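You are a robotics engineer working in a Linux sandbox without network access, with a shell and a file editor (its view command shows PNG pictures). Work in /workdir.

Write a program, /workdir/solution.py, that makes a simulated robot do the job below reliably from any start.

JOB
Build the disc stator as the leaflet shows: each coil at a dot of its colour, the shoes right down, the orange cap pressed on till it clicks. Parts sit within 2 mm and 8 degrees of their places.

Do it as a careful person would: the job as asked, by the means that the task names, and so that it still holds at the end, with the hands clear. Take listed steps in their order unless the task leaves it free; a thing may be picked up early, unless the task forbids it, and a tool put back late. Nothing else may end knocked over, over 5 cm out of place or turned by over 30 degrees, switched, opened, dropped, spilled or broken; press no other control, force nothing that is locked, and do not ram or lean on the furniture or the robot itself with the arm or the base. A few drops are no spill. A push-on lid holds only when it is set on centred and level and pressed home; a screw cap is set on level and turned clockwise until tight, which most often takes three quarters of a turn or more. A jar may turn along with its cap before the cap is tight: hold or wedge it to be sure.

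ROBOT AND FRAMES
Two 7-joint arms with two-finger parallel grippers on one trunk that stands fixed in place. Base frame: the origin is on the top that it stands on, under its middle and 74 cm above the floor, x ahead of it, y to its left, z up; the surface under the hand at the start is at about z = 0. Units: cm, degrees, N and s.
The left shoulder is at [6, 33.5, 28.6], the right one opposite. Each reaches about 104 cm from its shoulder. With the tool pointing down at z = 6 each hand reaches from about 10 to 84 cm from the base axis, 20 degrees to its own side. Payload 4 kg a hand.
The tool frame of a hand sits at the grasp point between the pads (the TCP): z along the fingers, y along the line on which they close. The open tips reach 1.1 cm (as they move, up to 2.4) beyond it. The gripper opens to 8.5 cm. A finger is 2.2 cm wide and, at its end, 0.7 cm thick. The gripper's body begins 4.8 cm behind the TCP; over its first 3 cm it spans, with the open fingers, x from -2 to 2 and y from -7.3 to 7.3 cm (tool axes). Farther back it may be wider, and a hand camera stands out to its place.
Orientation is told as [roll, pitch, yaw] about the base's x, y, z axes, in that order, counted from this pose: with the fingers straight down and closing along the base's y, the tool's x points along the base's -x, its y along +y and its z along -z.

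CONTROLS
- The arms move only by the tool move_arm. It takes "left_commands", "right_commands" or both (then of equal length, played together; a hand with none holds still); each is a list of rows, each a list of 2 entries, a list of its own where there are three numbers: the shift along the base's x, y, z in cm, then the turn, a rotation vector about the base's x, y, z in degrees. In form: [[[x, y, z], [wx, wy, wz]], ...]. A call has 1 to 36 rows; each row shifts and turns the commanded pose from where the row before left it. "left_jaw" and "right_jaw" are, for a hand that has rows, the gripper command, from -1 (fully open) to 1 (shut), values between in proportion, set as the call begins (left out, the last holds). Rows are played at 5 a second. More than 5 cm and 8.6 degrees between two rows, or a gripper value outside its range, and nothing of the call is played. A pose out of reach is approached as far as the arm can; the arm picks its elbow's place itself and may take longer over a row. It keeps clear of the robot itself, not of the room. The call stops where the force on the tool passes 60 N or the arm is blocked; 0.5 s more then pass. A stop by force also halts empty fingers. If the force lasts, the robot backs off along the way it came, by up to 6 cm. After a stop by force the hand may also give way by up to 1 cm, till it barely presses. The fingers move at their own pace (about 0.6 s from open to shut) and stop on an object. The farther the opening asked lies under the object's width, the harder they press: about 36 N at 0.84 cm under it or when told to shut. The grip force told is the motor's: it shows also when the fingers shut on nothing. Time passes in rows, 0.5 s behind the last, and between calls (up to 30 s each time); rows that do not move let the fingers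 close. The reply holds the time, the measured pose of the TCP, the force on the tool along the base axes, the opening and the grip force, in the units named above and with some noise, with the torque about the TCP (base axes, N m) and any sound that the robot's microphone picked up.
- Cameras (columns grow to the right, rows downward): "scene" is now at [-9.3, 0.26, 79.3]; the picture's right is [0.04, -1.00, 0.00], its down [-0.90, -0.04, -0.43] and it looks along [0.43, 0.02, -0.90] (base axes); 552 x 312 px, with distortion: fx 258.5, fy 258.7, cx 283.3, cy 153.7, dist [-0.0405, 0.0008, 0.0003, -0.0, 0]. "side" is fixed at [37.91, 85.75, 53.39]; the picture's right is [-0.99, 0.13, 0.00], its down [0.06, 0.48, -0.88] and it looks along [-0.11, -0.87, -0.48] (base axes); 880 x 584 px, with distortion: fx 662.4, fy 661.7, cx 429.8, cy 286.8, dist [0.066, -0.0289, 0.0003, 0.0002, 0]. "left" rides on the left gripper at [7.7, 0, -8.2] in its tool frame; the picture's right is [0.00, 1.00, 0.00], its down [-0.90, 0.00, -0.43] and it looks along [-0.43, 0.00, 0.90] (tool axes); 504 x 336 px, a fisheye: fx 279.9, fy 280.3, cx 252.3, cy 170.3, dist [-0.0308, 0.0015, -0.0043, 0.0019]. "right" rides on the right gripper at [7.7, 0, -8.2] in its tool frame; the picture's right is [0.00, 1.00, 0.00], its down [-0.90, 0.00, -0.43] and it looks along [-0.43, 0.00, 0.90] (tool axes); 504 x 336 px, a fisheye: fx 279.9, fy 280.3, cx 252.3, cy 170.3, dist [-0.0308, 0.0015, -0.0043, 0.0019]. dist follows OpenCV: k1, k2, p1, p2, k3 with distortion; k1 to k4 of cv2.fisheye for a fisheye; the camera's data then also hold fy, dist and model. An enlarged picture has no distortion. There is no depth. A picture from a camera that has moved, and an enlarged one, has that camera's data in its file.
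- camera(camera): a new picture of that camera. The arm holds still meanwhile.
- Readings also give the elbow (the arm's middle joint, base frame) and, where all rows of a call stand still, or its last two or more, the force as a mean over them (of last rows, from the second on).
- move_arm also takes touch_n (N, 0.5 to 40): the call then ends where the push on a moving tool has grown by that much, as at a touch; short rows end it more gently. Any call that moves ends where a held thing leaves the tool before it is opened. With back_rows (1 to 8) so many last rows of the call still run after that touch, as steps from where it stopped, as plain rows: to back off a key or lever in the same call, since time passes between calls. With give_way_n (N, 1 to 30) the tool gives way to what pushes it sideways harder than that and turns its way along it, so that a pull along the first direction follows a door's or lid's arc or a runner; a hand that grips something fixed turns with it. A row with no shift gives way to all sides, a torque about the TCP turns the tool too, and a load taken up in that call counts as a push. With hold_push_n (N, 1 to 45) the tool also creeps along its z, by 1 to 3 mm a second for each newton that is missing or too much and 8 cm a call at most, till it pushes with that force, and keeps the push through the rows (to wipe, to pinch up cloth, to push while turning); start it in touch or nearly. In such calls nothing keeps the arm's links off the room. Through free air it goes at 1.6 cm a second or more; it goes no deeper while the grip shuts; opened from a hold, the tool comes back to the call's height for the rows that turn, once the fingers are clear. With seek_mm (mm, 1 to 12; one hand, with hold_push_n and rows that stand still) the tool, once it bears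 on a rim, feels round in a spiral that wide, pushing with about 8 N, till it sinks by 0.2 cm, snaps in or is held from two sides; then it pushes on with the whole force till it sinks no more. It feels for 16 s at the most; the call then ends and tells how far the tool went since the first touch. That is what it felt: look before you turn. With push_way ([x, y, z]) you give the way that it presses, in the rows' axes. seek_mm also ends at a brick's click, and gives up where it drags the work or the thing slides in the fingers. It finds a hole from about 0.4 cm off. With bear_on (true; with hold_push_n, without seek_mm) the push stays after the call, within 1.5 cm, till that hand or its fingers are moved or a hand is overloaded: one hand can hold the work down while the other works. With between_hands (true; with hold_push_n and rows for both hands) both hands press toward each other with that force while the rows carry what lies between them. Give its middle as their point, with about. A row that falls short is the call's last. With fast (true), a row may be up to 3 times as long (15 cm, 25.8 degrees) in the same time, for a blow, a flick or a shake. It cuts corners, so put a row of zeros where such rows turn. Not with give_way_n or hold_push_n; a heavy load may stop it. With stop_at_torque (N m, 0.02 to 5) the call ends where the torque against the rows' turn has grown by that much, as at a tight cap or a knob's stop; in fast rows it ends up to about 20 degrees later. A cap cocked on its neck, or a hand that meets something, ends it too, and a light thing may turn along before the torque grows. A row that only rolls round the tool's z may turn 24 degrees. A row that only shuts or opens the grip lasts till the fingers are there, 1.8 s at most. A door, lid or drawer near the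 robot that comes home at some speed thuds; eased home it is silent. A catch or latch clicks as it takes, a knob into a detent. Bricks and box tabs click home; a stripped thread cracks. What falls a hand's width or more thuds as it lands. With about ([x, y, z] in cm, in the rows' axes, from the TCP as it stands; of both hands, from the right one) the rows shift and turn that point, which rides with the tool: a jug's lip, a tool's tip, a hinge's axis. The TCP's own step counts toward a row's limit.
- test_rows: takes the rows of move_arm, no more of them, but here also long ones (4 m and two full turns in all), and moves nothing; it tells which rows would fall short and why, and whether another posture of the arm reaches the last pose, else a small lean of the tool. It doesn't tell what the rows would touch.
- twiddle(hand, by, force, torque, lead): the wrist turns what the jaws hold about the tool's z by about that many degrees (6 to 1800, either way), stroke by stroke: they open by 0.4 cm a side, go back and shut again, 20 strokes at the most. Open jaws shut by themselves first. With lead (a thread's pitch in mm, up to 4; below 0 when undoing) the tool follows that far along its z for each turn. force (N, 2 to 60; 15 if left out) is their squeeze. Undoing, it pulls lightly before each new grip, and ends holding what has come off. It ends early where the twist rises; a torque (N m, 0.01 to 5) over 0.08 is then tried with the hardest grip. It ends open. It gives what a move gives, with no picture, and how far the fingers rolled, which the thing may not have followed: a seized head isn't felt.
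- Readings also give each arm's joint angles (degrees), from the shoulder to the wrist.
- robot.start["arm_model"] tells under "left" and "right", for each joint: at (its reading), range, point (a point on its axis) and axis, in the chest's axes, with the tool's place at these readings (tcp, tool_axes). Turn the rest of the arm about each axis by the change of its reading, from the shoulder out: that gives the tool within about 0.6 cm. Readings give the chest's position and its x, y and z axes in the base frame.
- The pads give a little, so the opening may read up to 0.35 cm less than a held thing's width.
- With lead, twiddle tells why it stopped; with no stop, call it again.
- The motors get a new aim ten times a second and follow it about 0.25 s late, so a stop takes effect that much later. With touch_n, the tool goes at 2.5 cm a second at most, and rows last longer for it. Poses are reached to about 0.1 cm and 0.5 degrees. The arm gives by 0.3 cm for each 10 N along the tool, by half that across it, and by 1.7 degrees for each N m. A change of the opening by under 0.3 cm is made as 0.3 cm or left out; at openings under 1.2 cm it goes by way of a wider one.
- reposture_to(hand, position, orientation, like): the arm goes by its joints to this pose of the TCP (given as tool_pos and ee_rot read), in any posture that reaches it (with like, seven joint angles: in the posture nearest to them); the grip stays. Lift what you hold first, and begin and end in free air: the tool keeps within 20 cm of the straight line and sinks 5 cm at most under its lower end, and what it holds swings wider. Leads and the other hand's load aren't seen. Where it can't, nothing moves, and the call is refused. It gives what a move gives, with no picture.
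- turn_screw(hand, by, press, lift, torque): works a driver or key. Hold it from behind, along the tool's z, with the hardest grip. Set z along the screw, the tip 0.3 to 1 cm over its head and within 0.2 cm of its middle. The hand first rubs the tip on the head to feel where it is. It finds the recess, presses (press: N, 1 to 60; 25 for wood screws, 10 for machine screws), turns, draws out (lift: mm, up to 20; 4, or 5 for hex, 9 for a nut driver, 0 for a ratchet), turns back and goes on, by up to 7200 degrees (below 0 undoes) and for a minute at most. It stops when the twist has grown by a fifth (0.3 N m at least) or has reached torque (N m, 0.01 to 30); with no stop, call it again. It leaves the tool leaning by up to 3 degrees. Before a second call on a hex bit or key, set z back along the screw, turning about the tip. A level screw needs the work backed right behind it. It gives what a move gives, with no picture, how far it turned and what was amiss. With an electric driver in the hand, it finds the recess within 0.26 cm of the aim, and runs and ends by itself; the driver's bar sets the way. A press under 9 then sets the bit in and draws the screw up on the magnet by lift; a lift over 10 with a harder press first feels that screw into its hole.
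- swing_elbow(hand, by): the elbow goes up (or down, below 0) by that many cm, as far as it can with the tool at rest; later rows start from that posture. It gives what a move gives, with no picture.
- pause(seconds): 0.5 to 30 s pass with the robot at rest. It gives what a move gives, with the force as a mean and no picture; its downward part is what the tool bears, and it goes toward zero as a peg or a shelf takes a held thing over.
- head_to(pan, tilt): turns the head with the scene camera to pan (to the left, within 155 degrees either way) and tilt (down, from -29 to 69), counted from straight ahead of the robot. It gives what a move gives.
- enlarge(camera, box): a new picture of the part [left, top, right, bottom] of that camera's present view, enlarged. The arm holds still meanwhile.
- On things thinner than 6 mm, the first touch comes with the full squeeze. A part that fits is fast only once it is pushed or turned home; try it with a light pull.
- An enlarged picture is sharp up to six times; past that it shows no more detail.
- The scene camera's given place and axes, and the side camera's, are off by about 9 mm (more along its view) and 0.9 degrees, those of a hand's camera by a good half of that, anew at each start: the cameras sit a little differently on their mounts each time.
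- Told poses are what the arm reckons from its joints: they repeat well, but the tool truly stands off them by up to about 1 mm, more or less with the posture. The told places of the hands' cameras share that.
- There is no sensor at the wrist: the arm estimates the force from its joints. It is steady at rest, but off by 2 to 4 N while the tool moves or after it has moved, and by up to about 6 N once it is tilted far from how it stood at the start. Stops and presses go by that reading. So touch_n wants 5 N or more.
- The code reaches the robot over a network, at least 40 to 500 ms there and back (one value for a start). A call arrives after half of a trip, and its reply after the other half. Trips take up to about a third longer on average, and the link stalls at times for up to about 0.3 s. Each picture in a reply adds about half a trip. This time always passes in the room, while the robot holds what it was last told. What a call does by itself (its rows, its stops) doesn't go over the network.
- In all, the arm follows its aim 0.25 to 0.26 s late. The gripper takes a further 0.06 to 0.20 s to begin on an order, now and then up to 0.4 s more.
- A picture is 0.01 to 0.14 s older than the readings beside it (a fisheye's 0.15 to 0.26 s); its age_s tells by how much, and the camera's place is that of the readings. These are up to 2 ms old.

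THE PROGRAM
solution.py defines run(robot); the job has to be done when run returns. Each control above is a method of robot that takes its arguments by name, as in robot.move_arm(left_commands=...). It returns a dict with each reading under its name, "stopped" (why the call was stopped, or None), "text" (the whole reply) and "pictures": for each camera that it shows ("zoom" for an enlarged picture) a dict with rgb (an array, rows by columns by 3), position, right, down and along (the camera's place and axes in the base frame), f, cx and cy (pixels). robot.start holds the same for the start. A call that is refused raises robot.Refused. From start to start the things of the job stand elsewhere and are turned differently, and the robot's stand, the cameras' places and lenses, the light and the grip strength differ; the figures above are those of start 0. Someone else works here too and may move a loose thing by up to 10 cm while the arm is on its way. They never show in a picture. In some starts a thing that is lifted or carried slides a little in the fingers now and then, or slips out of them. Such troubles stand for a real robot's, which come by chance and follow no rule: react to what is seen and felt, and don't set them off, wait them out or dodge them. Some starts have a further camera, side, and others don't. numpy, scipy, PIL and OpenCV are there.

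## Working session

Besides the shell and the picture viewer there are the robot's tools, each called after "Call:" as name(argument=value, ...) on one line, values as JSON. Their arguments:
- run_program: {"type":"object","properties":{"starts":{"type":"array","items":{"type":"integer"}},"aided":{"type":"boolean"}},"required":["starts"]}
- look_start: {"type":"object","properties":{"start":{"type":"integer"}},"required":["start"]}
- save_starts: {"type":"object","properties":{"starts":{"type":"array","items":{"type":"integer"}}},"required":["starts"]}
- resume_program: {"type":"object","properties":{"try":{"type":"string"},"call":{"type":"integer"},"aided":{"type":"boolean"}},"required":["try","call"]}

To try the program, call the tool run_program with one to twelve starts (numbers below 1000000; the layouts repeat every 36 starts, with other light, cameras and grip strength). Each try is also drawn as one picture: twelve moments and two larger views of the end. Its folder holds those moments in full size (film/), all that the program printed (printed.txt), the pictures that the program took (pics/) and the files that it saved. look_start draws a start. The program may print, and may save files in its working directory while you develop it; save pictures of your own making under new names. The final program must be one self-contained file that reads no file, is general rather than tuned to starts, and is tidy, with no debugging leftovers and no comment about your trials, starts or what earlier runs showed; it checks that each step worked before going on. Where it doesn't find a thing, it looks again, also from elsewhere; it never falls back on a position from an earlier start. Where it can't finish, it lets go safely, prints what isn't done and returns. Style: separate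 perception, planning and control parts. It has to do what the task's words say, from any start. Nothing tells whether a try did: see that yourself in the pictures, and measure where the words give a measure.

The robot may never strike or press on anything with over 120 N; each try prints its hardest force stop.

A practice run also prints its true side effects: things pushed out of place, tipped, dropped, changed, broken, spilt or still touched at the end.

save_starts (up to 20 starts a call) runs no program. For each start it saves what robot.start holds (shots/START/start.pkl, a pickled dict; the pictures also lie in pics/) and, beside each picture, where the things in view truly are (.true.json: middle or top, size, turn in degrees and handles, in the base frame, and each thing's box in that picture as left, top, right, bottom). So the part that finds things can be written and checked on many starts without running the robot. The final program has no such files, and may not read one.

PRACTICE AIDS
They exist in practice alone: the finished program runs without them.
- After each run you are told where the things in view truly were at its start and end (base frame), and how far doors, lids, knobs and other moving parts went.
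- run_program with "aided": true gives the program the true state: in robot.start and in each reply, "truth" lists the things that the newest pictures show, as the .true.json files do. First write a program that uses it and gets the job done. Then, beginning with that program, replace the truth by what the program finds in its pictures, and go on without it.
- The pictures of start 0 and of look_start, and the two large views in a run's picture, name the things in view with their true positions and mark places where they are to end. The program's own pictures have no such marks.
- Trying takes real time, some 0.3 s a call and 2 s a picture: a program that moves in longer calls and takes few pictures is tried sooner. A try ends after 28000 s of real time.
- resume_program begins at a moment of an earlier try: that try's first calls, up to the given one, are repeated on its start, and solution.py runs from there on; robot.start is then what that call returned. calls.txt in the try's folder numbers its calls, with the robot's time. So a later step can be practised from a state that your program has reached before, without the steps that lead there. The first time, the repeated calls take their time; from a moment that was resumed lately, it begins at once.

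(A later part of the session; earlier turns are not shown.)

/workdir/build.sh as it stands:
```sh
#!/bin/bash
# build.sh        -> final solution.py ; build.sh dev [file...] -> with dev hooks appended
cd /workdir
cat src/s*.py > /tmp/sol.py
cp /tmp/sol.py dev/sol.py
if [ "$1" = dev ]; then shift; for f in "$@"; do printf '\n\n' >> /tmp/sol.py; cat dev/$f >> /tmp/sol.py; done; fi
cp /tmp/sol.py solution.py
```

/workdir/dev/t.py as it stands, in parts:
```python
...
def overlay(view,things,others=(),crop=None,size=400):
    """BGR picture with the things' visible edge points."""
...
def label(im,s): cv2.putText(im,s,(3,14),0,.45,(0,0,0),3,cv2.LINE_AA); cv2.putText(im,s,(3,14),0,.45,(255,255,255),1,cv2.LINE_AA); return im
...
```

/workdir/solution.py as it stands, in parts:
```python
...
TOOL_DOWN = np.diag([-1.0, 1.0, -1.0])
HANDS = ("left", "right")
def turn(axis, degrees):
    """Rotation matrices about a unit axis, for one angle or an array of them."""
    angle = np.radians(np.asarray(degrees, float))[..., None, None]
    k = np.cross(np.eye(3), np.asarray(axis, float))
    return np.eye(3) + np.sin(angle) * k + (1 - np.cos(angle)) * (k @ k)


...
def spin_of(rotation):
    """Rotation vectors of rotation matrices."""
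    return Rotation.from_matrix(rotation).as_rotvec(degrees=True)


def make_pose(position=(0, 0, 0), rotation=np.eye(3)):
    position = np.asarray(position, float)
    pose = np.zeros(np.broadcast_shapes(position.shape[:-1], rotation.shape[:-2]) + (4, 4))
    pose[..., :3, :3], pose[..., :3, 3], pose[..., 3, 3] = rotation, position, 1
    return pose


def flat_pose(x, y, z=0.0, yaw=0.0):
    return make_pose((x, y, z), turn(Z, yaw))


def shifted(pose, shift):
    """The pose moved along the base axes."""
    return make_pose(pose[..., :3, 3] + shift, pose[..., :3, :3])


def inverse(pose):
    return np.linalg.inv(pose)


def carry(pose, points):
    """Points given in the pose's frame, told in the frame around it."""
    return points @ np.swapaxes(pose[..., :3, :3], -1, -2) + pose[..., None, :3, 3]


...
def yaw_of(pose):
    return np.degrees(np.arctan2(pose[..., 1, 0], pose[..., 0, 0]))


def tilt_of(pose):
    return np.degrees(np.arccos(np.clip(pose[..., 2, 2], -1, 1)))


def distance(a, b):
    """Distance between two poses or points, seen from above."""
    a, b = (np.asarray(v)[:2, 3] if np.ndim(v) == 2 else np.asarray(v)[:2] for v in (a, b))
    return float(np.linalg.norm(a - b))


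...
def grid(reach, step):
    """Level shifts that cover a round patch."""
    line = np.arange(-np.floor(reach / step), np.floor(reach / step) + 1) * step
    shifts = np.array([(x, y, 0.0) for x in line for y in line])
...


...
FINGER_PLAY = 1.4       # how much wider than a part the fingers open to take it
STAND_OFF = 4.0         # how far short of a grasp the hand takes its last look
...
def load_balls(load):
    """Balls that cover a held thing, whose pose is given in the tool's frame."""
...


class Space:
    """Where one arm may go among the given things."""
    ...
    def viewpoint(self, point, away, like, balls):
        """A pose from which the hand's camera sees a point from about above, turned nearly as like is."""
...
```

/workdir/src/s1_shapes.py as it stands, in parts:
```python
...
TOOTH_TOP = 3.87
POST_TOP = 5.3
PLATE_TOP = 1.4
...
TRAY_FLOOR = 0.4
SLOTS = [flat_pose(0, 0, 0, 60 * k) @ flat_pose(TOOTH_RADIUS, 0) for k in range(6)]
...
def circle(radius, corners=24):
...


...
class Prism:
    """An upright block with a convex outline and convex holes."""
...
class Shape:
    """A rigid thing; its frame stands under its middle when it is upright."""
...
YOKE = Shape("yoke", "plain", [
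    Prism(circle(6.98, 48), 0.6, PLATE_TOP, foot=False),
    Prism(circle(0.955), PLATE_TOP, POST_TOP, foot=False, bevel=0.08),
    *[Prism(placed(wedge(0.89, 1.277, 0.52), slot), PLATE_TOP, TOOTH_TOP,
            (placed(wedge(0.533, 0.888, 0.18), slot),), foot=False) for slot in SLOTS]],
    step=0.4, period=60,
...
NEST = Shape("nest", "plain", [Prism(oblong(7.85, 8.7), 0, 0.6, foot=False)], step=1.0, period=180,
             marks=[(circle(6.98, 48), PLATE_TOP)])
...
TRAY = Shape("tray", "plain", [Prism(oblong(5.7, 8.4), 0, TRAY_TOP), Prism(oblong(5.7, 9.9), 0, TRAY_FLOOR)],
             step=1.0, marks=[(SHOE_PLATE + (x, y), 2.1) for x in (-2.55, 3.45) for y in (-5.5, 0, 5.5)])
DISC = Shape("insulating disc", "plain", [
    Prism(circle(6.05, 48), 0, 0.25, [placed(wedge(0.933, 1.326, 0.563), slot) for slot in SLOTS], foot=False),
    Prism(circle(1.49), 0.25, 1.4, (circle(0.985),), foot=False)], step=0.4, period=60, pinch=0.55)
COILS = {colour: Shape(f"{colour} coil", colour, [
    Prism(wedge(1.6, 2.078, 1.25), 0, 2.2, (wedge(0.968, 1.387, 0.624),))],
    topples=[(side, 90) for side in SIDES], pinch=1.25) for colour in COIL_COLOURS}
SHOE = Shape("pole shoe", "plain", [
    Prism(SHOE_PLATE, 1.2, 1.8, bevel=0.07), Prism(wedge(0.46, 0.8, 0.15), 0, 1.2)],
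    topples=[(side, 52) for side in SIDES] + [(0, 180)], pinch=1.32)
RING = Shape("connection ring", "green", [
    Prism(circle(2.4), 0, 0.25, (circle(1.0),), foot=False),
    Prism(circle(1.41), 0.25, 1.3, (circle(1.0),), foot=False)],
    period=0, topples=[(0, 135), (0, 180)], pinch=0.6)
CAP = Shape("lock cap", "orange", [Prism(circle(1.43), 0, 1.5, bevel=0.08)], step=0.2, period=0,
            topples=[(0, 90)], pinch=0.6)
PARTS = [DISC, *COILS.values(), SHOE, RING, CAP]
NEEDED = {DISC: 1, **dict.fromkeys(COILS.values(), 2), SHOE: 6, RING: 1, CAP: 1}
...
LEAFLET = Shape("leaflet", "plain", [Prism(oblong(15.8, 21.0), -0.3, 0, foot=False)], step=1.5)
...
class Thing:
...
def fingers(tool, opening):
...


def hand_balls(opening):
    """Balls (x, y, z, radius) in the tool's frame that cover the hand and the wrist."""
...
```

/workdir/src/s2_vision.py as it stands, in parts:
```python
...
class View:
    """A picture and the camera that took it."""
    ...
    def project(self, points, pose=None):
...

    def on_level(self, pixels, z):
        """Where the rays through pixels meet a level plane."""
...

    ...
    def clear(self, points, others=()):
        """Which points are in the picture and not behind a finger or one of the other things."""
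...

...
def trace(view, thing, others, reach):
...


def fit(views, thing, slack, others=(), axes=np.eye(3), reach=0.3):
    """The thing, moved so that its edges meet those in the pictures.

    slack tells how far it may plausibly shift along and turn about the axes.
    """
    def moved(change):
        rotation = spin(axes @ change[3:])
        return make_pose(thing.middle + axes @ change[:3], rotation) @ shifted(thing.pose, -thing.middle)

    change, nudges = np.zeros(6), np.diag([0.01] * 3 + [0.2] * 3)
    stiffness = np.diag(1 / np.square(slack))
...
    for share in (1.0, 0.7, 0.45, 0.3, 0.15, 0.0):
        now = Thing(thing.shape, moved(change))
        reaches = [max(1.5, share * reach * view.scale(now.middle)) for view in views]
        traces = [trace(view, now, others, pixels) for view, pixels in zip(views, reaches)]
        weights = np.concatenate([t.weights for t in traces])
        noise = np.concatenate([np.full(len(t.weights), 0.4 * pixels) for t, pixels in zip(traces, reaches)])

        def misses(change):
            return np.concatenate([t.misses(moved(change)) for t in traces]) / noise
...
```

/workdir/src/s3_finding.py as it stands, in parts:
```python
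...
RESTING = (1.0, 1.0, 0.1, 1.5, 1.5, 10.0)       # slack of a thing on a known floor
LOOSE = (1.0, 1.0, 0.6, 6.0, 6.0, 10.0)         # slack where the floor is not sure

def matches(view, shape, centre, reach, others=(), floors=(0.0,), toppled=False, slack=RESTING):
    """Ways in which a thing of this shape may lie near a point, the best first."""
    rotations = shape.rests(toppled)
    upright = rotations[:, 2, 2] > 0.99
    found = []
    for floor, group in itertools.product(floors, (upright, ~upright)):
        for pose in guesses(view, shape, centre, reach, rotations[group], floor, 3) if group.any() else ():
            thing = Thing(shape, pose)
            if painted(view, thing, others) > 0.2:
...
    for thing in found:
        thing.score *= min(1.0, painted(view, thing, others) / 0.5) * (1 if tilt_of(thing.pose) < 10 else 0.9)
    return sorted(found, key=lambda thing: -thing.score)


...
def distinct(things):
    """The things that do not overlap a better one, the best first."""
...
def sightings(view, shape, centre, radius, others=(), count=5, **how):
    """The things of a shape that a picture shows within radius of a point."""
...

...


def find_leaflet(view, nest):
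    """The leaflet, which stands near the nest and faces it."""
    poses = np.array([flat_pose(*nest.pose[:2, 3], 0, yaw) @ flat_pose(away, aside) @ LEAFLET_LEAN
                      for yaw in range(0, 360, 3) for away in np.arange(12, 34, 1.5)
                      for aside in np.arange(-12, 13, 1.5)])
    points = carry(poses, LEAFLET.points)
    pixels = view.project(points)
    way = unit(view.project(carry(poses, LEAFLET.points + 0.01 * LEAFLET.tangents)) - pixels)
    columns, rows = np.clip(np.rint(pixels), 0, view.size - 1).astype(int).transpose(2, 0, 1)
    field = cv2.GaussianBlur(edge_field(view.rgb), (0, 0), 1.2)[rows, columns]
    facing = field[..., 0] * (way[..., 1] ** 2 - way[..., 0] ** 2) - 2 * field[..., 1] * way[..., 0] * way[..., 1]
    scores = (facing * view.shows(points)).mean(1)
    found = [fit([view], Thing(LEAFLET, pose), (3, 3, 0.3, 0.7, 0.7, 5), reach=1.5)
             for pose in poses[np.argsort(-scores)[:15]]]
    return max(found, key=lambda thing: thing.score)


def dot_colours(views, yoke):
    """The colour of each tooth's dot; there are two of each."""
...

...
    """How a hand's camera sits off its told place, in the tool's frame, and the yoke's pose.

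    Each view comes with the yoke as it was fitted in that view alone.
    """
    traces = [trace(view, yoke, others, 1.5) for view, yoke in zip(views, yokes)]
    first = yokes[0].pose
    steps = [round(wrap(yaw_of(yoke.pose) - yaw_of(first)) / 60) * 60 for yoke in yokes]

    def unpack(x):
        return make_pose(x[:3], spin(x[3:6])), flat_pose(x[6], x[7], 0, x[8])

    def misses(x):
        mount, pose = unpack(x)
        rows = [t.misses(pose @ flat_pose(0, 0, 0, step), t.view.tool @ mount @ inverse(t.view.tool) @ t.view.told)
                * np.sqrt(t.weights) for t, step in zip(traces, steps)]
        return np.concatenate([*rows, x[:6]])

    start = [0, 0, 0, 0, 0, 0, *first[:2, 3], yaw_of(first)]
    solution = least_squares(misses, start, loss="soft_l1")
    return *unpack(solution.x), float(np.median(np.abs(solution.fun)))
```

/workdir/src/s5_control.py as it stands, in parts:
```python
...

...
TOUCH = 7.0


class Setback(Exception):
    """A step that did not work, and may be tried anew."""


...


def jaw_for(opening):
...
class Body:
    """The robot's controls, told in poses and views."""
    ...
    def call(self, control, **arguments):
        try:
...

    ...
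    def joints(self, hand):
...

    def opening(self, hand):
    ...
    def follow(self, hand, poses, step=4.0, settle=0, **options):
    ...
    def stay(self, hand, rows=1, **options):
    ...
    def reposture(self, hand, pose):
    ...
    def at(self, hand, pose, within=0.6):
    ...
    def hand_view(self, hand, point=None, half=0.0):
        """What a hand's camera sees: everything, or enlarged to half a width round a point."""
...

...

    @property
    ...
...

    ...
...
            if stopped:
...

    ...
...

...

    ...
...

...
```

```bash
cd /workdir; ls src; cat >> src/s5_control.py <<'E'
class Mover:
    """Moves one arm at a time over the bench, while the other is parked."""

    def __init__(self, body, bench):
        self.body, self.bench = body, bench
        self.hand = None        # the arm that is out
        self.load = None        # what it holds, in the tool's frame

    @property
    def tool(self):
        return self.body.tool(self.hand)

    def space(self, hand, but=()):
        return Space(self.body.linkages, hand, [thing for thing in self.bench.obstacles() if thing not in but])

    def parking_pose(self, hand, roll):
        bearing = 95 if hand == "left" else -95
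        position = self.body.linkages[hand].shoulder * (1, 1, 0) + turn(Z, bearing) @ (30, 0, PARKING_HEIGHT)
        return make_pose(position, turn(Z, bearing + 180 - np.clip(roll, -130, 130)) @ TOOL_DOWN)

    def unfold(self):
        """Parks both arms from the start, with their elbows up."""
        for hand in HANDS:
            tool = self.body.tool(hand)
            self.body.follow(hand, shifted(tool, Z * max(0, PARKING_HEIGHT - tool[2, 3])))
        for hand in HANDS:
            self.body.reposture(hand, self.parking_pose(hand, self.body.joints(hand)[6]))

    def park(self):
        if self.hand:
            self.travel(self.parking_pose(self.hand, self.body.joints(self.hand)[6]))
        self.hand = None

    def use(self, hand):
        if hand != self.hand:
            self.park()
            self.hand = hand

    def travel(self, goal, opening=None):
        """Brings the tool to a pose, round whatever is in the way."""
        body, hand = self.body, self.hand
        balls = hand_balls(max(body.opening(hand), opening or 0))
        if self.load:
            balls = np.vstack([balls, load_balls(self.load)])
        route = self.space(hand).route(self.tool, body.joints(hand)[6], goal, balls)
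        if route is not None:
            stopped = body.follow(hand, route, step=3.5 if self.load else 4.8, settle=1, opening=opening)
            self.check_load()
            if stopped:
                raise Setback(f"the arm was stopped on its way: {stopped}")
        if not body.at(hand, goal):
            self.go_over_the_top(goal, opening)

    def go_over_the_top(self, goal, opening):
        body, hand = self.body, self.hand
        body.follow(hand, shifted(self.tool, Z * max(0, HIGH_ROAD - self.tool[2, 3])), opening=opening)
        body.reposture(hand, shifted(goal, Z * max(0, HIGH_ROAD - goal[2, 3])))
        self.check_load()
        self.slide(goal)

    def slide(self, goal, step=2.5, opening=None):
        """A short straight move through free air."""
        self.body.follow(self.hand, goal, step=step, settle=1, opening=opening)
        self.check_load()
        if not self.body.at(self.hand, goal):
            raise Setback("the arm did not reach its pose")

    def feel(self, goal, step):
        """Moves straight toward a pose, and tells whether it touched something on the way."""
        touched = self.body.follow(self.hand, goal, step=step, touch_n=TOUCH)
        self.check_load()
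        return touched is not None

    def back_off(self, length):
        self.body.follow(self.hand, self.tool @ flat_pose(0, 0, -length), step=1.5)

    def lift(self, height, step=1.5):
        self.body.follow(self.hand, shifted(self.tool, height * Z), step=step)
        self.check_load()

    def take(self, thing, grasp, width):
        """Goes down round a thing from the stand-off, and shuts the fingers on it."""
        self.slide(grasp @ flat_pose(0, 0, -max(2.4, thing.shape.height)), opening=width + FINGER_PLAY)
        if self.feel(grasp, 0.4):
            self.back_off(STAND_OFF)
            raise Setback(f"the fingers met something on the way to the {thing.shape.name}")
        self.body.stay(self.hand, opening=0)
        if not -0.55 < self.body.opening(self.hand) - width < 0.3:
            self.let_go(width + FINGER_PLAY)
            self.back_off(STAND_OFF)
            raise Setback(f"the fingers did not shut on the {thing.shape.name}")
        pose = inverse(self.tool) @ thing.pose
        off_centre = (inverse(grasp) @ thing.pose)[1, 3] - pose[1, 3]
        self.load, self.grip = Thing(thing.shape, shifted(pose, off_centre * Y)), self.body.opening(self.hand)

    def check_load(self):
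        if self.load and self.body.opening(self.hand) < self.grip - 1.0:
            lost, self.load = Thing(self.load.shape, self.tool @ self.load.pose), None
            raise Dropped(lost)

    def let_go(self, opening):
        self.body.stay(self.hand, opening=opening)
        self.load = None


E
python3 - <<'E'
p='/workdir/src/s5_control.py'; s=open(p).read()
s=s.replace('''class Setback(Exception):
    """A step that did not work, and may be tried anew."""

''','''PARKING_HEIGHT = 41.0
HIGH_ROAD = 38.0        # above everything on the bench
TOUCH = 7.0


class Setback(Exception):
    """A step that did not work, and may be tried anew."""


class Dropped(Setback):
    def __init__(self, thing):
        super().__init__(f"the {thing.shape.name} slipped out of the fingers")
        self.thing = thing

''')
s=s.replace('''        self.load = None        # what it holds, in the tool's frame
''','''        self.load = None        # what it holds, in the tool's frame
        self.grip = 0.0         # the opening at which it took that
''')
open(p,'w').write(s)
E
cat > src/s6_job.py <<'E'
# =============================================================================
# What is known of the bench
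# =============================================================================

WORK_RADIUS = 58.0
SEAT_HEIGHTS = {DISC: PLATE_TOP, **dict.fromkeys(COILS.values(), 1.65), SHOE: TOOTH_TOP - 1.2, RING: 2.8, CAP: 4.1}


class Bench:
    def __init__(self):
        self.nest = self.yoke = self.leaflet = self.tray = None
        self.dots = None        # the colour at each tooth
        self.loose = []         # parts that lie about
        self.built = []         # parts in the stator, in the yoke's frame
        self.vacated = []       # places where parts have lain

    def obstacles(self):
        return [thing for thing in (self.nest, self.yoke, self.leaflet, self.tray, *self.loose) if thing]

    def stator(self):
        return [Thing(part.shape, self.yoke.pose @ part.pose) for part in self.built]

    def missing(self, shape):
        return NEEDED[shape] - sum(part.shape is shape for part in self.built)

    def seats(self, shape):
        """The poses that are still open to a part, in the yoke's frame."""
        lift = flat_pose(0, 0, SEAT_HEIGHTS[shape])
        if shape.period < 360:
            return [lift @ flat_pose(0, 0, 0, 60 * k) for k in range(6)]
        taken = [part.pose for part in self.built if part.shape is shape]
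        return [lift @ slot for slot, colour in zip(SLOTS, self.dots) if shape in (SHOE, COILS[colour])
                and all(distance(slot, pose) > 1 for pose in taken)]

    def floors(self, shape, point):
        """The heights on which a part near a point may rest."""
        if shape is SHOE and self.tray:
            out = np.abs(carry(inverse(self.tray.pose), point[None])[0, :2]) - TRAY.half
            return (TRAY_FLOOR,) if out.max() < -0.5 else (0.0,)
        return (0.0,)

    def free_spots(self):
        places = [*self.vacated, *(thing.middle for thing in (*self.loose, self.leaflet, self.tray) if thing)]
        centre = self.yoke.pose[:3, 3]
        spots = {tuple(np.round((centre + share * (place - centre))[:2] / 3) * 3)
                 for place in places for share in (0.5, 0.75, 1.0)}
        return np.array([(*spot, 1.0) for spot in sorted(spots)])


# =============================================================================
# Looking
# =============================================================================

class Scout:
    """Takes pictures and keeps the bench up to date with them."""

    def __init__(self, body, bench, mover):
        self.body, self.bench, self.mover = body, bench, mover

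    def overview(self, pan, tilt):
        self.body.call("head_to", pan=pan, tilt=tilt)
        return self.body.picture("scene")

    def find_fixtures(self):
        """Finds the nest, the leaflet and the tray with the head's camera."""
        bench = self.bench
        for pan, tilt in ((0, 55), (40, 55), (-40, 55), (0, 40), (80, 60), (-80, 60)):
            view = View(self.overview(pan, tilt))
            centre = view.on_level(view.size * (0.5, 0.65), 0)
            nests = [nest for nest in sightings(view, NEST, centre, 50) if nest.score > 0.6]
            if nests:
                break
        else:
            raise Setback("the nest with the yoke was not found")
        bench.nest = nests[0]
        bench.yoke = Thing(YOKE, bench.nest.pose)
        bench.leaflet = find_leaflet(view, bench.nest)
        trays = sightings(view, TRAY, bench.nest.middle, 42, [bench.leaflet])
        bench.tray = next((tray for tray in trays if distance(tray.pose, bench.nest.pose) > 15), None)
        return view

    def survey(self, shapes, pan=None):
        """Looks over the bench for loose parts, in enlarged pictures of the head's camera."""
        bench, centre = self.bench, self.bench.nest.middle
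        self.mover.park()
        bearing = np.degrees(np.arctan2(centre[1], centre[0] + 9))
        picture = self.overview(0.5 * bearing if pan is None else bearing + pan, 55)
        nests = [nest for nest in matches(View(picture), NEST, centre, 5) if nest.score > 0.5]
        correction = make_pose((centre - nests[0].middle) * (1, 1, 0) if nests else (0, 0, 0))
        whole, cover = View(picture, correction), [bench.leaflet, Thing(COVER, bench.yoke.pose)]
        found = sightings(whole, DISC, centre, 45, cover) if DISC in shapes else []
        places = centre + grid(WORK_RADIUS, 4)
        for box in tiles(whole.project(places[whole.clear(places, cover)]), whole.size):
            view = View(self.body.picture("scene", box), correction)
            corners = view.on_level(view.size * np.array([(0, 0), (0, 1), (1, 0), (1, 1)]), 0)
            middle = corners.mean(0)
            radius = min(40, np.linalg.norm(corners - middle, axis=1).max())
            for shape in shapes:
                if shape is not DISC:
                    found += sightings(view, shape, middle, radius, cover, 10 if shape is SHOE else 4,
                                       toppled=shape is SHOE)
        found = [thing for thing in found if thing.score > 0.3 and distance(thing.middle, centre) < WORK_RADIUS]
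        kept = [thing for thing in bench.loose if thing.shape not in shapes]
        for shape in shapes:
            best = [thing for thing in distinct(found) if thing.shape is shape][:bench.missing(shape)]
            kept += [Thing(shape, thing.pose, thing.score, 0.6) for thing in best]
        bench.loose = kept

    def look_at(self, point, away, like=None, opening=None):
        """Brings the camera of the arm that is out over a point."""
        mover = self.mover
        balls = hand_balls(opening or self.body.opening(mover.hand))
        pose = mover.space(mover.hand).viewpoint(point, away, mover.tool if like is None else like, balls)
        if pose is None:
            raise Setback("a place is out of the hand camera's reach")
        mover.travel(pose, opening)

    def calibrate(self):
        """Measures the yoke from several sides, and with it how the hand's camera is mounted."""
        body, bench, mover, hand = self.body, self.bench, self.mover, self.mover.hand
        out = bench.yoke.pose[:2, 3] - body.linkages[hand].shoulder[:2]
        bearing = np.degrees(np.arctan2(out[1], out[0])) + 180
        way = -np.sign(body.joints(hand)[6])
        views, yokes = [], []
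        for yaw, away, aside in ((130, 24, 0), (50, 18, 3), (-40, 22, -3), (-130, 18, 0)):
            like = make_pose(rotation=turn(Z, bearing + way * yaw) @ TOOL_DOWN)
            self.look_at(bench.yoke.middle + like[:3, :3] @ (abs(aside), aside, 0), away, like, opening=8.5)
            view = body.hand_view(hand, bench.yoke.middle, 10)
            found = matches(view, YOKE, bench.yoke.middle, 4, bench.stator(), slack=LOOSE)
            if found and found[0].score > 0.45:
                views.append(view)
                yokes.append(found[0])
        if len(views) < 3:
            raise Setback("the yoke could not be measured")
        mount, pose, miss = calibrate(views, yokes, bench.stator())
        body.mounts[hand] = mount
        if bench.dots is None:
            for thing in bench.obstacles():
                thing.pose = shifted(thing.pose, (pose[:3, 3] - bench.nest.pose[:3, 3]) * (1, 1, 0)) \
                    if thing is not bench.nest else thing.pose
            bench.nest.pose = flat_pose(*pose[:3, 3], yaw_of(bench.nest.pose))
            bench.yoke.pose = pose
            for view in views:
                view.pose = view.tool @ mount @ inverse(view.tool) @ view.told
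            bench.dots = dot_colours(views, bench.yoke)

    def inspect(self, thing, like):
        """Looks closely at a loose part: the view, and the ways in which it may lie."""
        shape, hand = thing.shape, self.mover.hand
        self.look_at(thing.middle, 15 + 1.5 * shape.radius, like)
        view = self.body.hand_view(hand, thing.middle, shape.radius + 5)
        found = matches(view, shape, thing.middle, 2.8, floors=self.bench.floors(shape, thing.middle), toppled=True)
        if not found or found[0].score < 0.4:
            self.bench.loose.remove(thing)
            raise Setback(f"the {shape.name} is not where it was")
        thing.pose, thing.score, thing.doubt = found[0].pose, found[0].score, 0
        return view, [option for option in found if option.score > 0.6 * found[0].score]

    def confirm(self, thing, first, options):
        """Settles a part's pose with a second view."""
        view = self.body.hand_view(self.mover.hand, thing.middle, thing.shape.radius + 3)
        best = max((fit([first, view], option, LOOSE, reach=0.4) for option in options), key=lambda t: t.score)
        if best.score < 0.35:
            raise Setback(f"the {thing.shape.name} has moved")
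        thing.pose, thing.score = best.pose, best.score
        return view

    def measure_hover(self, seat):
        """Measures the held part and the yoke under it in one picture."""
        bench, mover = self.bench, self.mover
        tool = mover.tool
        part = Thing(mover.load.shape, tool @ mover.load.pose)
        view = self.body.hand_view(mover.hand, (part.middle + bench.yoke.middle) / 2, 8.5)
        part = fit([view], part, (0.3, 0.1, 0.15, 1, 3, 2), axes=tool[:3, :3], reach=0.35)
        yoke = fit([view], bench.yoke, (0.2, 0.2, 0.1, 0.15, 0.15, 1), [part, *bench.stator()], reach=0.25)
        mover.load = Thing(part.shape, inverse(tool) @ part.pose, part.score)
        return yoke


# =============================================================================
# The job
# =============================================================================

STEPS = [[DISC], list(COILS.values()), [SHOE], [RING], [CAP]]


class Job:
    def __init__(self, robot):
        self.body, self.bench = Body(robot), Bench()
        self.mover = Mover(self.body, self.bench)
        self.scout = Scout(self.body, self.bench, self.mover)

    def use(self, hand):
        self.mover.use(hand)
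        if hand not in self.body.mounts:
            self.scout.calibrate()

    def build(self):
        self.mover.unfold()
        self.scout.find_fixtures()
        self.scout.survey(PARTS)
        self.use(min(HANDS, key=lambda hand: distance(self.body.linkages[hand].shoulder, self.bench.loose[0].pose)))
        for shapes in STEPS:
            setbacks = 0
            while any(self.bench.missing(shape) for shape in shapes):
                try:
                    self.handle(self.choose([shape for shape in shapes if self.bench.missing(shape)]))
                except Setback as setback:
                    print(setback)
                    setbacks += 1
                    if setbacks > 3 or self.mover.load:
                        raise

    def plan_fitting(self, thing, hands=HANDS):
        seats = [self.bench.yoke.pose @ seat for seat in self.bench.seats(thing.shape)]
        plans = [plan_fitting(self.mover.space(hand, [thing]), hand, thing, seats) for hand in hands]
        return min(filter(None, plans), key=lambda plan: plan.cost + 15 * (plan.hand != self.mover.hand), default=None)

    def plan(self, thing):
        plan = self.plan_fitting(thing)
        if plan is None:
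            raise Setback(f"no way was found to take the {thing.shape.name}")
        return plan

    def choose(self, shapes):
        known = [thing for thing in self.bench.loose if thing.shape in shapes]
        if not known:
            self.scout.survey(shapes)
            known = [thing for thing in self.bench.loose if thing.shape in shapes]
        if not known:
            raise Setback(f"no {shapes[0].name} was found")
        plans = [self.plan_fitting(thing) for thing in known]
        costs = [plan.cost + 15 * (plan.hand != self.mover.hand) if plan else 1000 for plan in plans]
        return known[np.argmin(costs)]

    def handle(self, thing):
        mover, scout = self.mover, self.scout
        plan = self.plan(thing)
        self.use(plan.hand)
        view, options = scout.inspect(thing, plan.grasp)
        plan, planned = self.plan(thing), thing.pose
        self.use(plan.hand)
        mover.travel(plan.grasp @ flat_pose(0, 0, -STAND_OFF), plan.width + FINGER_PLAY)
        scout.confirm(thing, view, options)
        thing.pose = flat_pose(*thing.pose[:3, 3], yaw_of(thing.pose))
        grasp = thing.pose @ inverse(flat_pose(*planned[:3, 3], yaw_of(planned))) @ plan.grasp
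        mover.take(thing, grasp, plan.width)
        self.bench.loose.remove(thing)
        self.bench.vacated.append(thing.middle)
        mover.lift(3)
        self.insert(inverse(self.bench.yoke.pose) @ plan.goal)

    def insert(self, seat):
        body, bench, mover, hand = self.body, self.bench, self.mover, self.mover.hand
        shape = mover.load.shape
        entry = (TOOTH_TOP if shape.period == 360 else POST_TOP) - seat[2, 3]

        def tool_for(yoke, height):
            return shifted(yoke.pose @ seat, height * Z) @ inverse(mover.load.pose)

        def gap():
            return (mover.tool @ mover.load.pose)[2, 3] - (yoke.pose @ seat)[2, 3]

        mover.travel(tool_for(bench.yoke, 7.0 - seat[2, 3]))
        yoke = bench.yoke
        for height in (1.0, 0.4):
            mover.slide(tool_for(yoke, entry + height))
            yoke = self.scout.measure_hover(seat)
        mover.slide(tool_for(yoke, entry + 0.2), step=0.3)
        rest = 0.6 if shape is RING else -0.3
        touched = mover.feel(tool_for(yoke, entry - 0.5), 0.1) or mover.feel(tool_for(yoke, rest), 0.2)
        print("GAP", shape.name, touched, round(gap(), 2), "entry", round(entry, 2))
        if touched and gap() > max(rest, 0) + 0.15:
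            body.stay(hand, 3, hold_push_n=25 if shape is CAP else 10, seek_mm=3)
            print("GAP after seek", round(gap(), 2))
        mover.let_go(mover.grip + 0.55)
        mover.lift(5)
        bench.built.append(Thing(shape, seat))
        body.hand_view(hand, bench.yoke.middle, 8.5)


def run(robot):
    job = Job(robot)
    try:
        job.build()
    except Setback as setback:
        print("Not done:", setback)
    job.mover.park()
E
python3 - <<'E'
p='/workdir/src/s3_finding.py'; s=open(p).read()
s=s.replace('floors=(0.0,), toppled=False):','floors=(0.0,), toppled=False, slack=RESTING):')
s=s.replace('''                slack = RESTING if tilt_of(pose) < 5 else (*RESTING[:3], 5, 5, 10)
                found.append(fit([view], thing, slack, others, reach=0.15 * shape.radius ** 0.8))''','''                play = slack if thing.upright else (*slack[:3], 5, 5, 10)
                found.append(fit([view], thing, play, others, reach=0.15 * shape.radius ** 0.8))''')
s=s.replace('''def calibrate(views, yokes):''','''def calibrate(views, yokes, others):''').replace('trace(view, yoke, (), 1.5)','trace(view, yoke, others, 1.5)')
s=s.replace('''def find_leaflet''','''def tiles(pixels, size, zoom=3.3):
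    """Overlapping boxes, each to be enlarged, that cover the given pixels of a picture."""
    box = size / zoom
    low, high = pixels.min(0), pixels.max(0)
    counts = np.ceil((high - low - box) / (0.82 * box)).astype(int) + 1
    lines = [np.clip(np.linspace(low[k], high[k] - box[k], max(1, counts[k])), 0, size[k] - box[k]) for k in (0, 1)]
    corners = [np.array(corner) for corner in itertools.product(*lines)]
    return [(*corner, *(corner + box)) for corner in corners
            if np.all((pixels > corner + 0.1 * box) & (pixels < corner + 0.9 * box), axis=1).sum() > 2]


def find_leaflet''')
open(p,'w').write(s)
p='/workdir/src/s2_vision.py'; s=open(p).read()
s=s.replace('''    stiffness = np.diag(1 / np.square(slack))
''','''    stiffness = np.diag(1 / np.square(slack))
    if not thing.shape.period:
        axis = thing.pose[:3, 2] @ axes
        stiffness[3:, 3:] += 100 * np.outer(axis, axis)
''')
open(p,'w').write(s)
p='/workdir/src/s1_shapes.py'; s=open(p).read()
s=s.replace('''TRAY = Shape(''','''COVER = Shape("stator's room", "plain", [Prism(circle(7.5), 0, 4.0)], step=5)
TRAY = Shape(''')
open(p,'w').write(s)
E
cat > dev/hook.py <<'E'
# ---- development logging ----
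import pickle as _pk, time as _tm, builtins as _bi, traceback as _tb
_LOG = open("log.txt", "w"); _EV = []; _S = {}
def _say(*a):
    b = _S.get("body"); _bi.print("%6.1f" % (b.reading["time"] if b else 0), *a, file=_LOG, flush=True)
def print(*a):
    _say("PRINT", *a)
    if not str(a[0]).startswith("GAP"): _bi.print("%.0f" % _S["body"].reading["time"], *a)
def _r(v, n=2): return np.round(np.asarray(v, float), n).tolist()
def _tell(t): return f"{t.shape.name[:9]} {_r(t.pose[:3,3])} yaw {yaw_of(t.pose):.1f} tilt {tilt_of(t.pose):.1f} s {t.score:.2f}"
def _wrap(owner, name, after=None, before=None):
    old = getattr(owner, name) if owner else globals()[name]
    def new(*a, **k):
        if before: before(*a, **k)
        r = old(*a, **k)
        if after: after(r, *a, **k)
        return r
    setattr(owner, name, new) if owner else globals().__setitem__(name, new)
def _call(r, body, control, **k):
    _S["body"] = body; _S["calls"] = _S.get("calls", 0) + 1
    if "truth" in r: _S["truth"] = r["truth"]
    if control in ("camera", "enlarge"):
        _S["pic"] = dict(list(r["pictures"].values())[0], camera=k["camera"], call=_S["calls"]); return
    h = k.get("hand") or ("left" if "left_commands" in k else "right")
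    opt = {a: (round(b, 2) if isinstance(b, float) else b) for a, b in k.items() if "commands" not in a and a not in ("position", "orientation", "like", "hand")}
    extra = ""
    if r.get("stopped") or "hold_push_n" in k or "sound" in r["text"] or "reach" in r["text"]:
        extra = " || " + " ; ".join(l for l in r["text"].split("\n") if not any(w in l for w in ("_tool_pos", "_ee_rot", "_force:", "_torque", "_opening", "joint angles", "_elbow", "chest ", "head pan", "time:")))[:420]
    _say(f"  #{_S['calls']}", control, h[0], len(k.get(h + "_commands", ())), opt or "", _r(r[h + "_tool_pos"]), "F", _r(r[h + "_force"], 0), "o", r[h + "_opening"], "q3 %.0f q7 %.0f" % tuple(np.array(r[h + "_joint angles"])[[2, 6]]), extra)
_wrap(Body, "call", _call)
def _view(r, self, picture, *a, **k):
    self.index = next((i for i, e in enumerate(_EV) if e[0] == "view" and e[1]["picture"]["rgb"] is picture["rgb"]), None)
    if self.index is None or _EV[self.index][1]["picture"].get("call"):
        if "pic" in _S and _S["pic"]["rgb"] is picture["rgb"]:
            job = _S["job"]; hand = _S["pic"]["camera"]
            e = dict(picture=_S["pic"], pose=self.pose, tool=self.tool, opening=job.body.opening(hand) if hand in HANDS else None, truth=_S.get("truth"), by=[f.name for f in _tb.extract_stack()[-7:-2] if f.name != "new"], time=job.body.reading["time"],
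                     built=[(t.shape.name, t.pose) for t in job.bench.built], things=[(t.shape.name, t.pose.copy()) for t in job.bench.obstacles()], load=job.mover.load and (job.mover.load.shape.name, job.mover.load.pose))
            if self.index is None: self.index = len(_EV); _EV.append(("view", e))
            else: _EV[self.index] = ("view", e)
_wrap(View, "__init__", _view)
def _fit(r, views, thing, *a, **k):
    by = [f.name for f in _tb.extract_stack()[-5:-2] if f.name not in ("new", "<genexpr>", "<listcomp>")][-1]
    if by not in ("matches", "find_leaflet"):
        _EV.append(("fit", dict(by=by, views=[v.index for v in views], name=thing.shape.name, start=thing.pose, pose=r.pose, score=r.score)))
        _say("fit", by, [v.index for v in views], _tell(r), "moved", _r(r.middle - thing.middle), _r(spin_of(r.pose[:3, :3] @ thing.pose[:3, :3].T), 1))
_wrap(None, "fit", _fit)
def _matches(r, view, shape, *a, **k):
    if view.tool is not None and r:
        _EV.append(("fit", dict(by="matches", views=[view.index], name=shape.name, start=r[0].pose, pose=r[0].pose, score=r[0].score)))
        _say("match", view.index, _tell(r[0]), [(round(t.score, 2), int(tilt_of(t.pose))) for t in r[1:4]])
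_wrap(None, "matches", _matches)
_wrap(None, "calibrate", lambda r, *a: _say("calibrated", _r(r[0][:3, 3]), _r(spin_of(r[0][:3, :3])), _r(r[1][:3, 3]), "yaw %.2f" % yaw_of(r[1]), "miss %.2f" % r[2]))
_wrap(None, "dot_colours", lambda r, *a: _say("dots", r))
_wrap(Scout, "survey", lambda r, s, *a, **k: [_say("known", _tell(t)) for t in s.bench.obstacles()])
_wrap(Job, "handle", before=lambda j, t: _say("HANDLE", _tell(t)))
_wrap(Job, "__init__", lambda r, j, robot: _S.update(job=j, body=j.body))
_run = run
def run(robot):
    t0 = _tm.time()
    try: _run(robot)
    except Exception: _say(_tb.format_exc()); _bi.print(_tb.format_exc()[-500:])
    _say("END calls", _S.get("calls"), "real %.0f cpu %.0f" % (_tm.time() - t0, _tm.process_time()))
    for kind, e in _EV:
        if kind == "view": e["picture"] = dict(e["picture"], rgb=cv2.imencode(".png", e["picture"]["rgb"])[1])
    _pk.dump(_EV, open("log.pkl", "wb"))
E
cat >> dev/t.py <<'E'
SHAPES={s.name:s for s in (*PARTS,YOKE,NEST,TRAY,LEAFLET)}
class Log:
    def __init__(s,run):
        s.dir=run if os.path.isdir(str(run)) else sorted(glob.glob(f'/workdir/runs/{run}*'))[-1]
        s.ev=pickle.load(open(s.dir+'/log.pkl','rb'))
        s.views={i:e for i,(k,e) in enumerate(s.ev) if k=='view'}; s.fits=[e for k,e in s.ev if k=='fit']
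    def view(s,i):
        e=s.views[i]; p=dict(e['picture'],rgb=cv2.imdecode(e['picture']['rgb'],1))
        v=View(p,tool=e['tool'],screens=fingers(e['tool'],e['opening']) if e['tool'] is not None else ()); v.pose=e['pose']; v.index=i; return v
    def built(s,i):
        e=s.views[i]; y=dict(e['things'])['yoke']; return [Thing(SHAPES[n],y@p) for n,p in e['built']]
    def show(s,i,size=400,crop=None):
        T={}
        for f in s.fits:
            if f['views'][-1]==i and (f['name'] not in T or f['score']>T[f['name']].score or f['by']!='confirm'): T[f['name']]=Thing(SHAPES[f['name']],f['pose'],f['score'])
        T=list(T.values())
        return label(overlay(s.view(i),T,T+(s.built(i) if s.views[i]['built'] else []),size=size,crop=crop if T else None),f"{i} {s.views[i]['by'][-2]} "+' '.join('%.2f'%t.score for t in T))
E
./build.sh dev hook.py; python3 -c "import ast;ast.parse(open('solution.py').read())"; wc -l solution.py
```

```text
s0_geometry.py
s1_shapes.py
s2_vision.py
s3_finding.py
s4_planning.py
s5_control.py
1543 solution.py
```

Call:
run_program(starts=[0], aided=true)

```text
start 0: the program ran to its end; ended at 251 s after 104 calls; force stops 0; side effects: none; picture: runs/009_start0/film.png
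truly, at the start (base frame, cm): insulating disc middle [40.0, 18.5, 0.7], turned -73.0 degrees; red coil middle [12.6, -6.0, 1.1], turned 61.0 degrees; pole shoe middle [30.6, 35.0, 1.3], turned 0.0 degrees; yellow coil middle [29.8, -26.8, 1.1], turned 172.0 degrees; pole shoe middle [30.6, 29.5, 1.3], turned 0.0 degrees; blue coil middle [13.6, -26.5, 1.1], turned -112.0 degrees; pole shoe middle [30.6, 24.0, 1.3], turned 0.0 degrees; red coil middle [39.2, -27.4, 1.1], turned -29.0 degrees; pole shoe middle [15.7, 40.3, 0.9], turned -122.0 degrees; yellow coil middle [17.9, -39.6, 1.1], turned -53.0 degrees; pole shoe middle [24.6, 29.5, 1.3], turned 0.0 degrees; blue coil middle [40.2, -16.6, 1.1], turned 161.0 degrees; pole shoe middle [24.6, 24.0, 1.3], turned 0.0 degrees; connection ring middle [42.9, 0.4, 0.7], turned -12.0 degrees; lock cap middle [50.4, -30.0, 0.8], turned -129.0 degrees; leaflet middle [59.3, 5.1, 13.3], turned -91.0 degrees
truly, at the end (base frame, cm): insulating disc middle [29.1, 2.1, 2.1], turned -89.0 degrees; red coil middle [12.6, -6.0, 1.1], turned 61.0 degrees; pole shoe middle [30.6, 35.0, 1.3], turned 0.0 degrees; yellow coil middle [32.8, 0.1, 2.8], turned -29.0 degrees; pole shoe middle [30.6, 29.5, 1.3], turned 0.0 degrees; blue coil middle [13.6, -26.5, 1.1], turned -112.0 degrees; pole shoe middle [30.6, 24.0, 1.3], turned 0.0 degrees; red coil middle [29.2, -2.1, 2.8], turned -89.0 degrees; pole shoe middle [15.7, 40.3, 0.9], turned -122.0 degrees; yellow coil middle [17.9, -39.6, 1.1], turned -53.0 degrees; pole shoe middle [24.6, 29.5, 1.3], turned 0.0 degrees; blue coil middle [25.5, -0.1, 2.8], turned -149.0 degrees; pole shoe middle [24.6, 24.0, 1.3], turned 0.0 degrees; connection ring middle [42.9, 0.4, 0.7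], turned -12.0 degrees; lock cap middle [50.4, -30.0, 0.8], turned -129.0 degrees
243 no way was found to take the red coil
243 no way was found to take the red coil
243 no way was found to take the red coil
243 no way was found to take the red coil
243 Not done: no way was found to take the red coil
```

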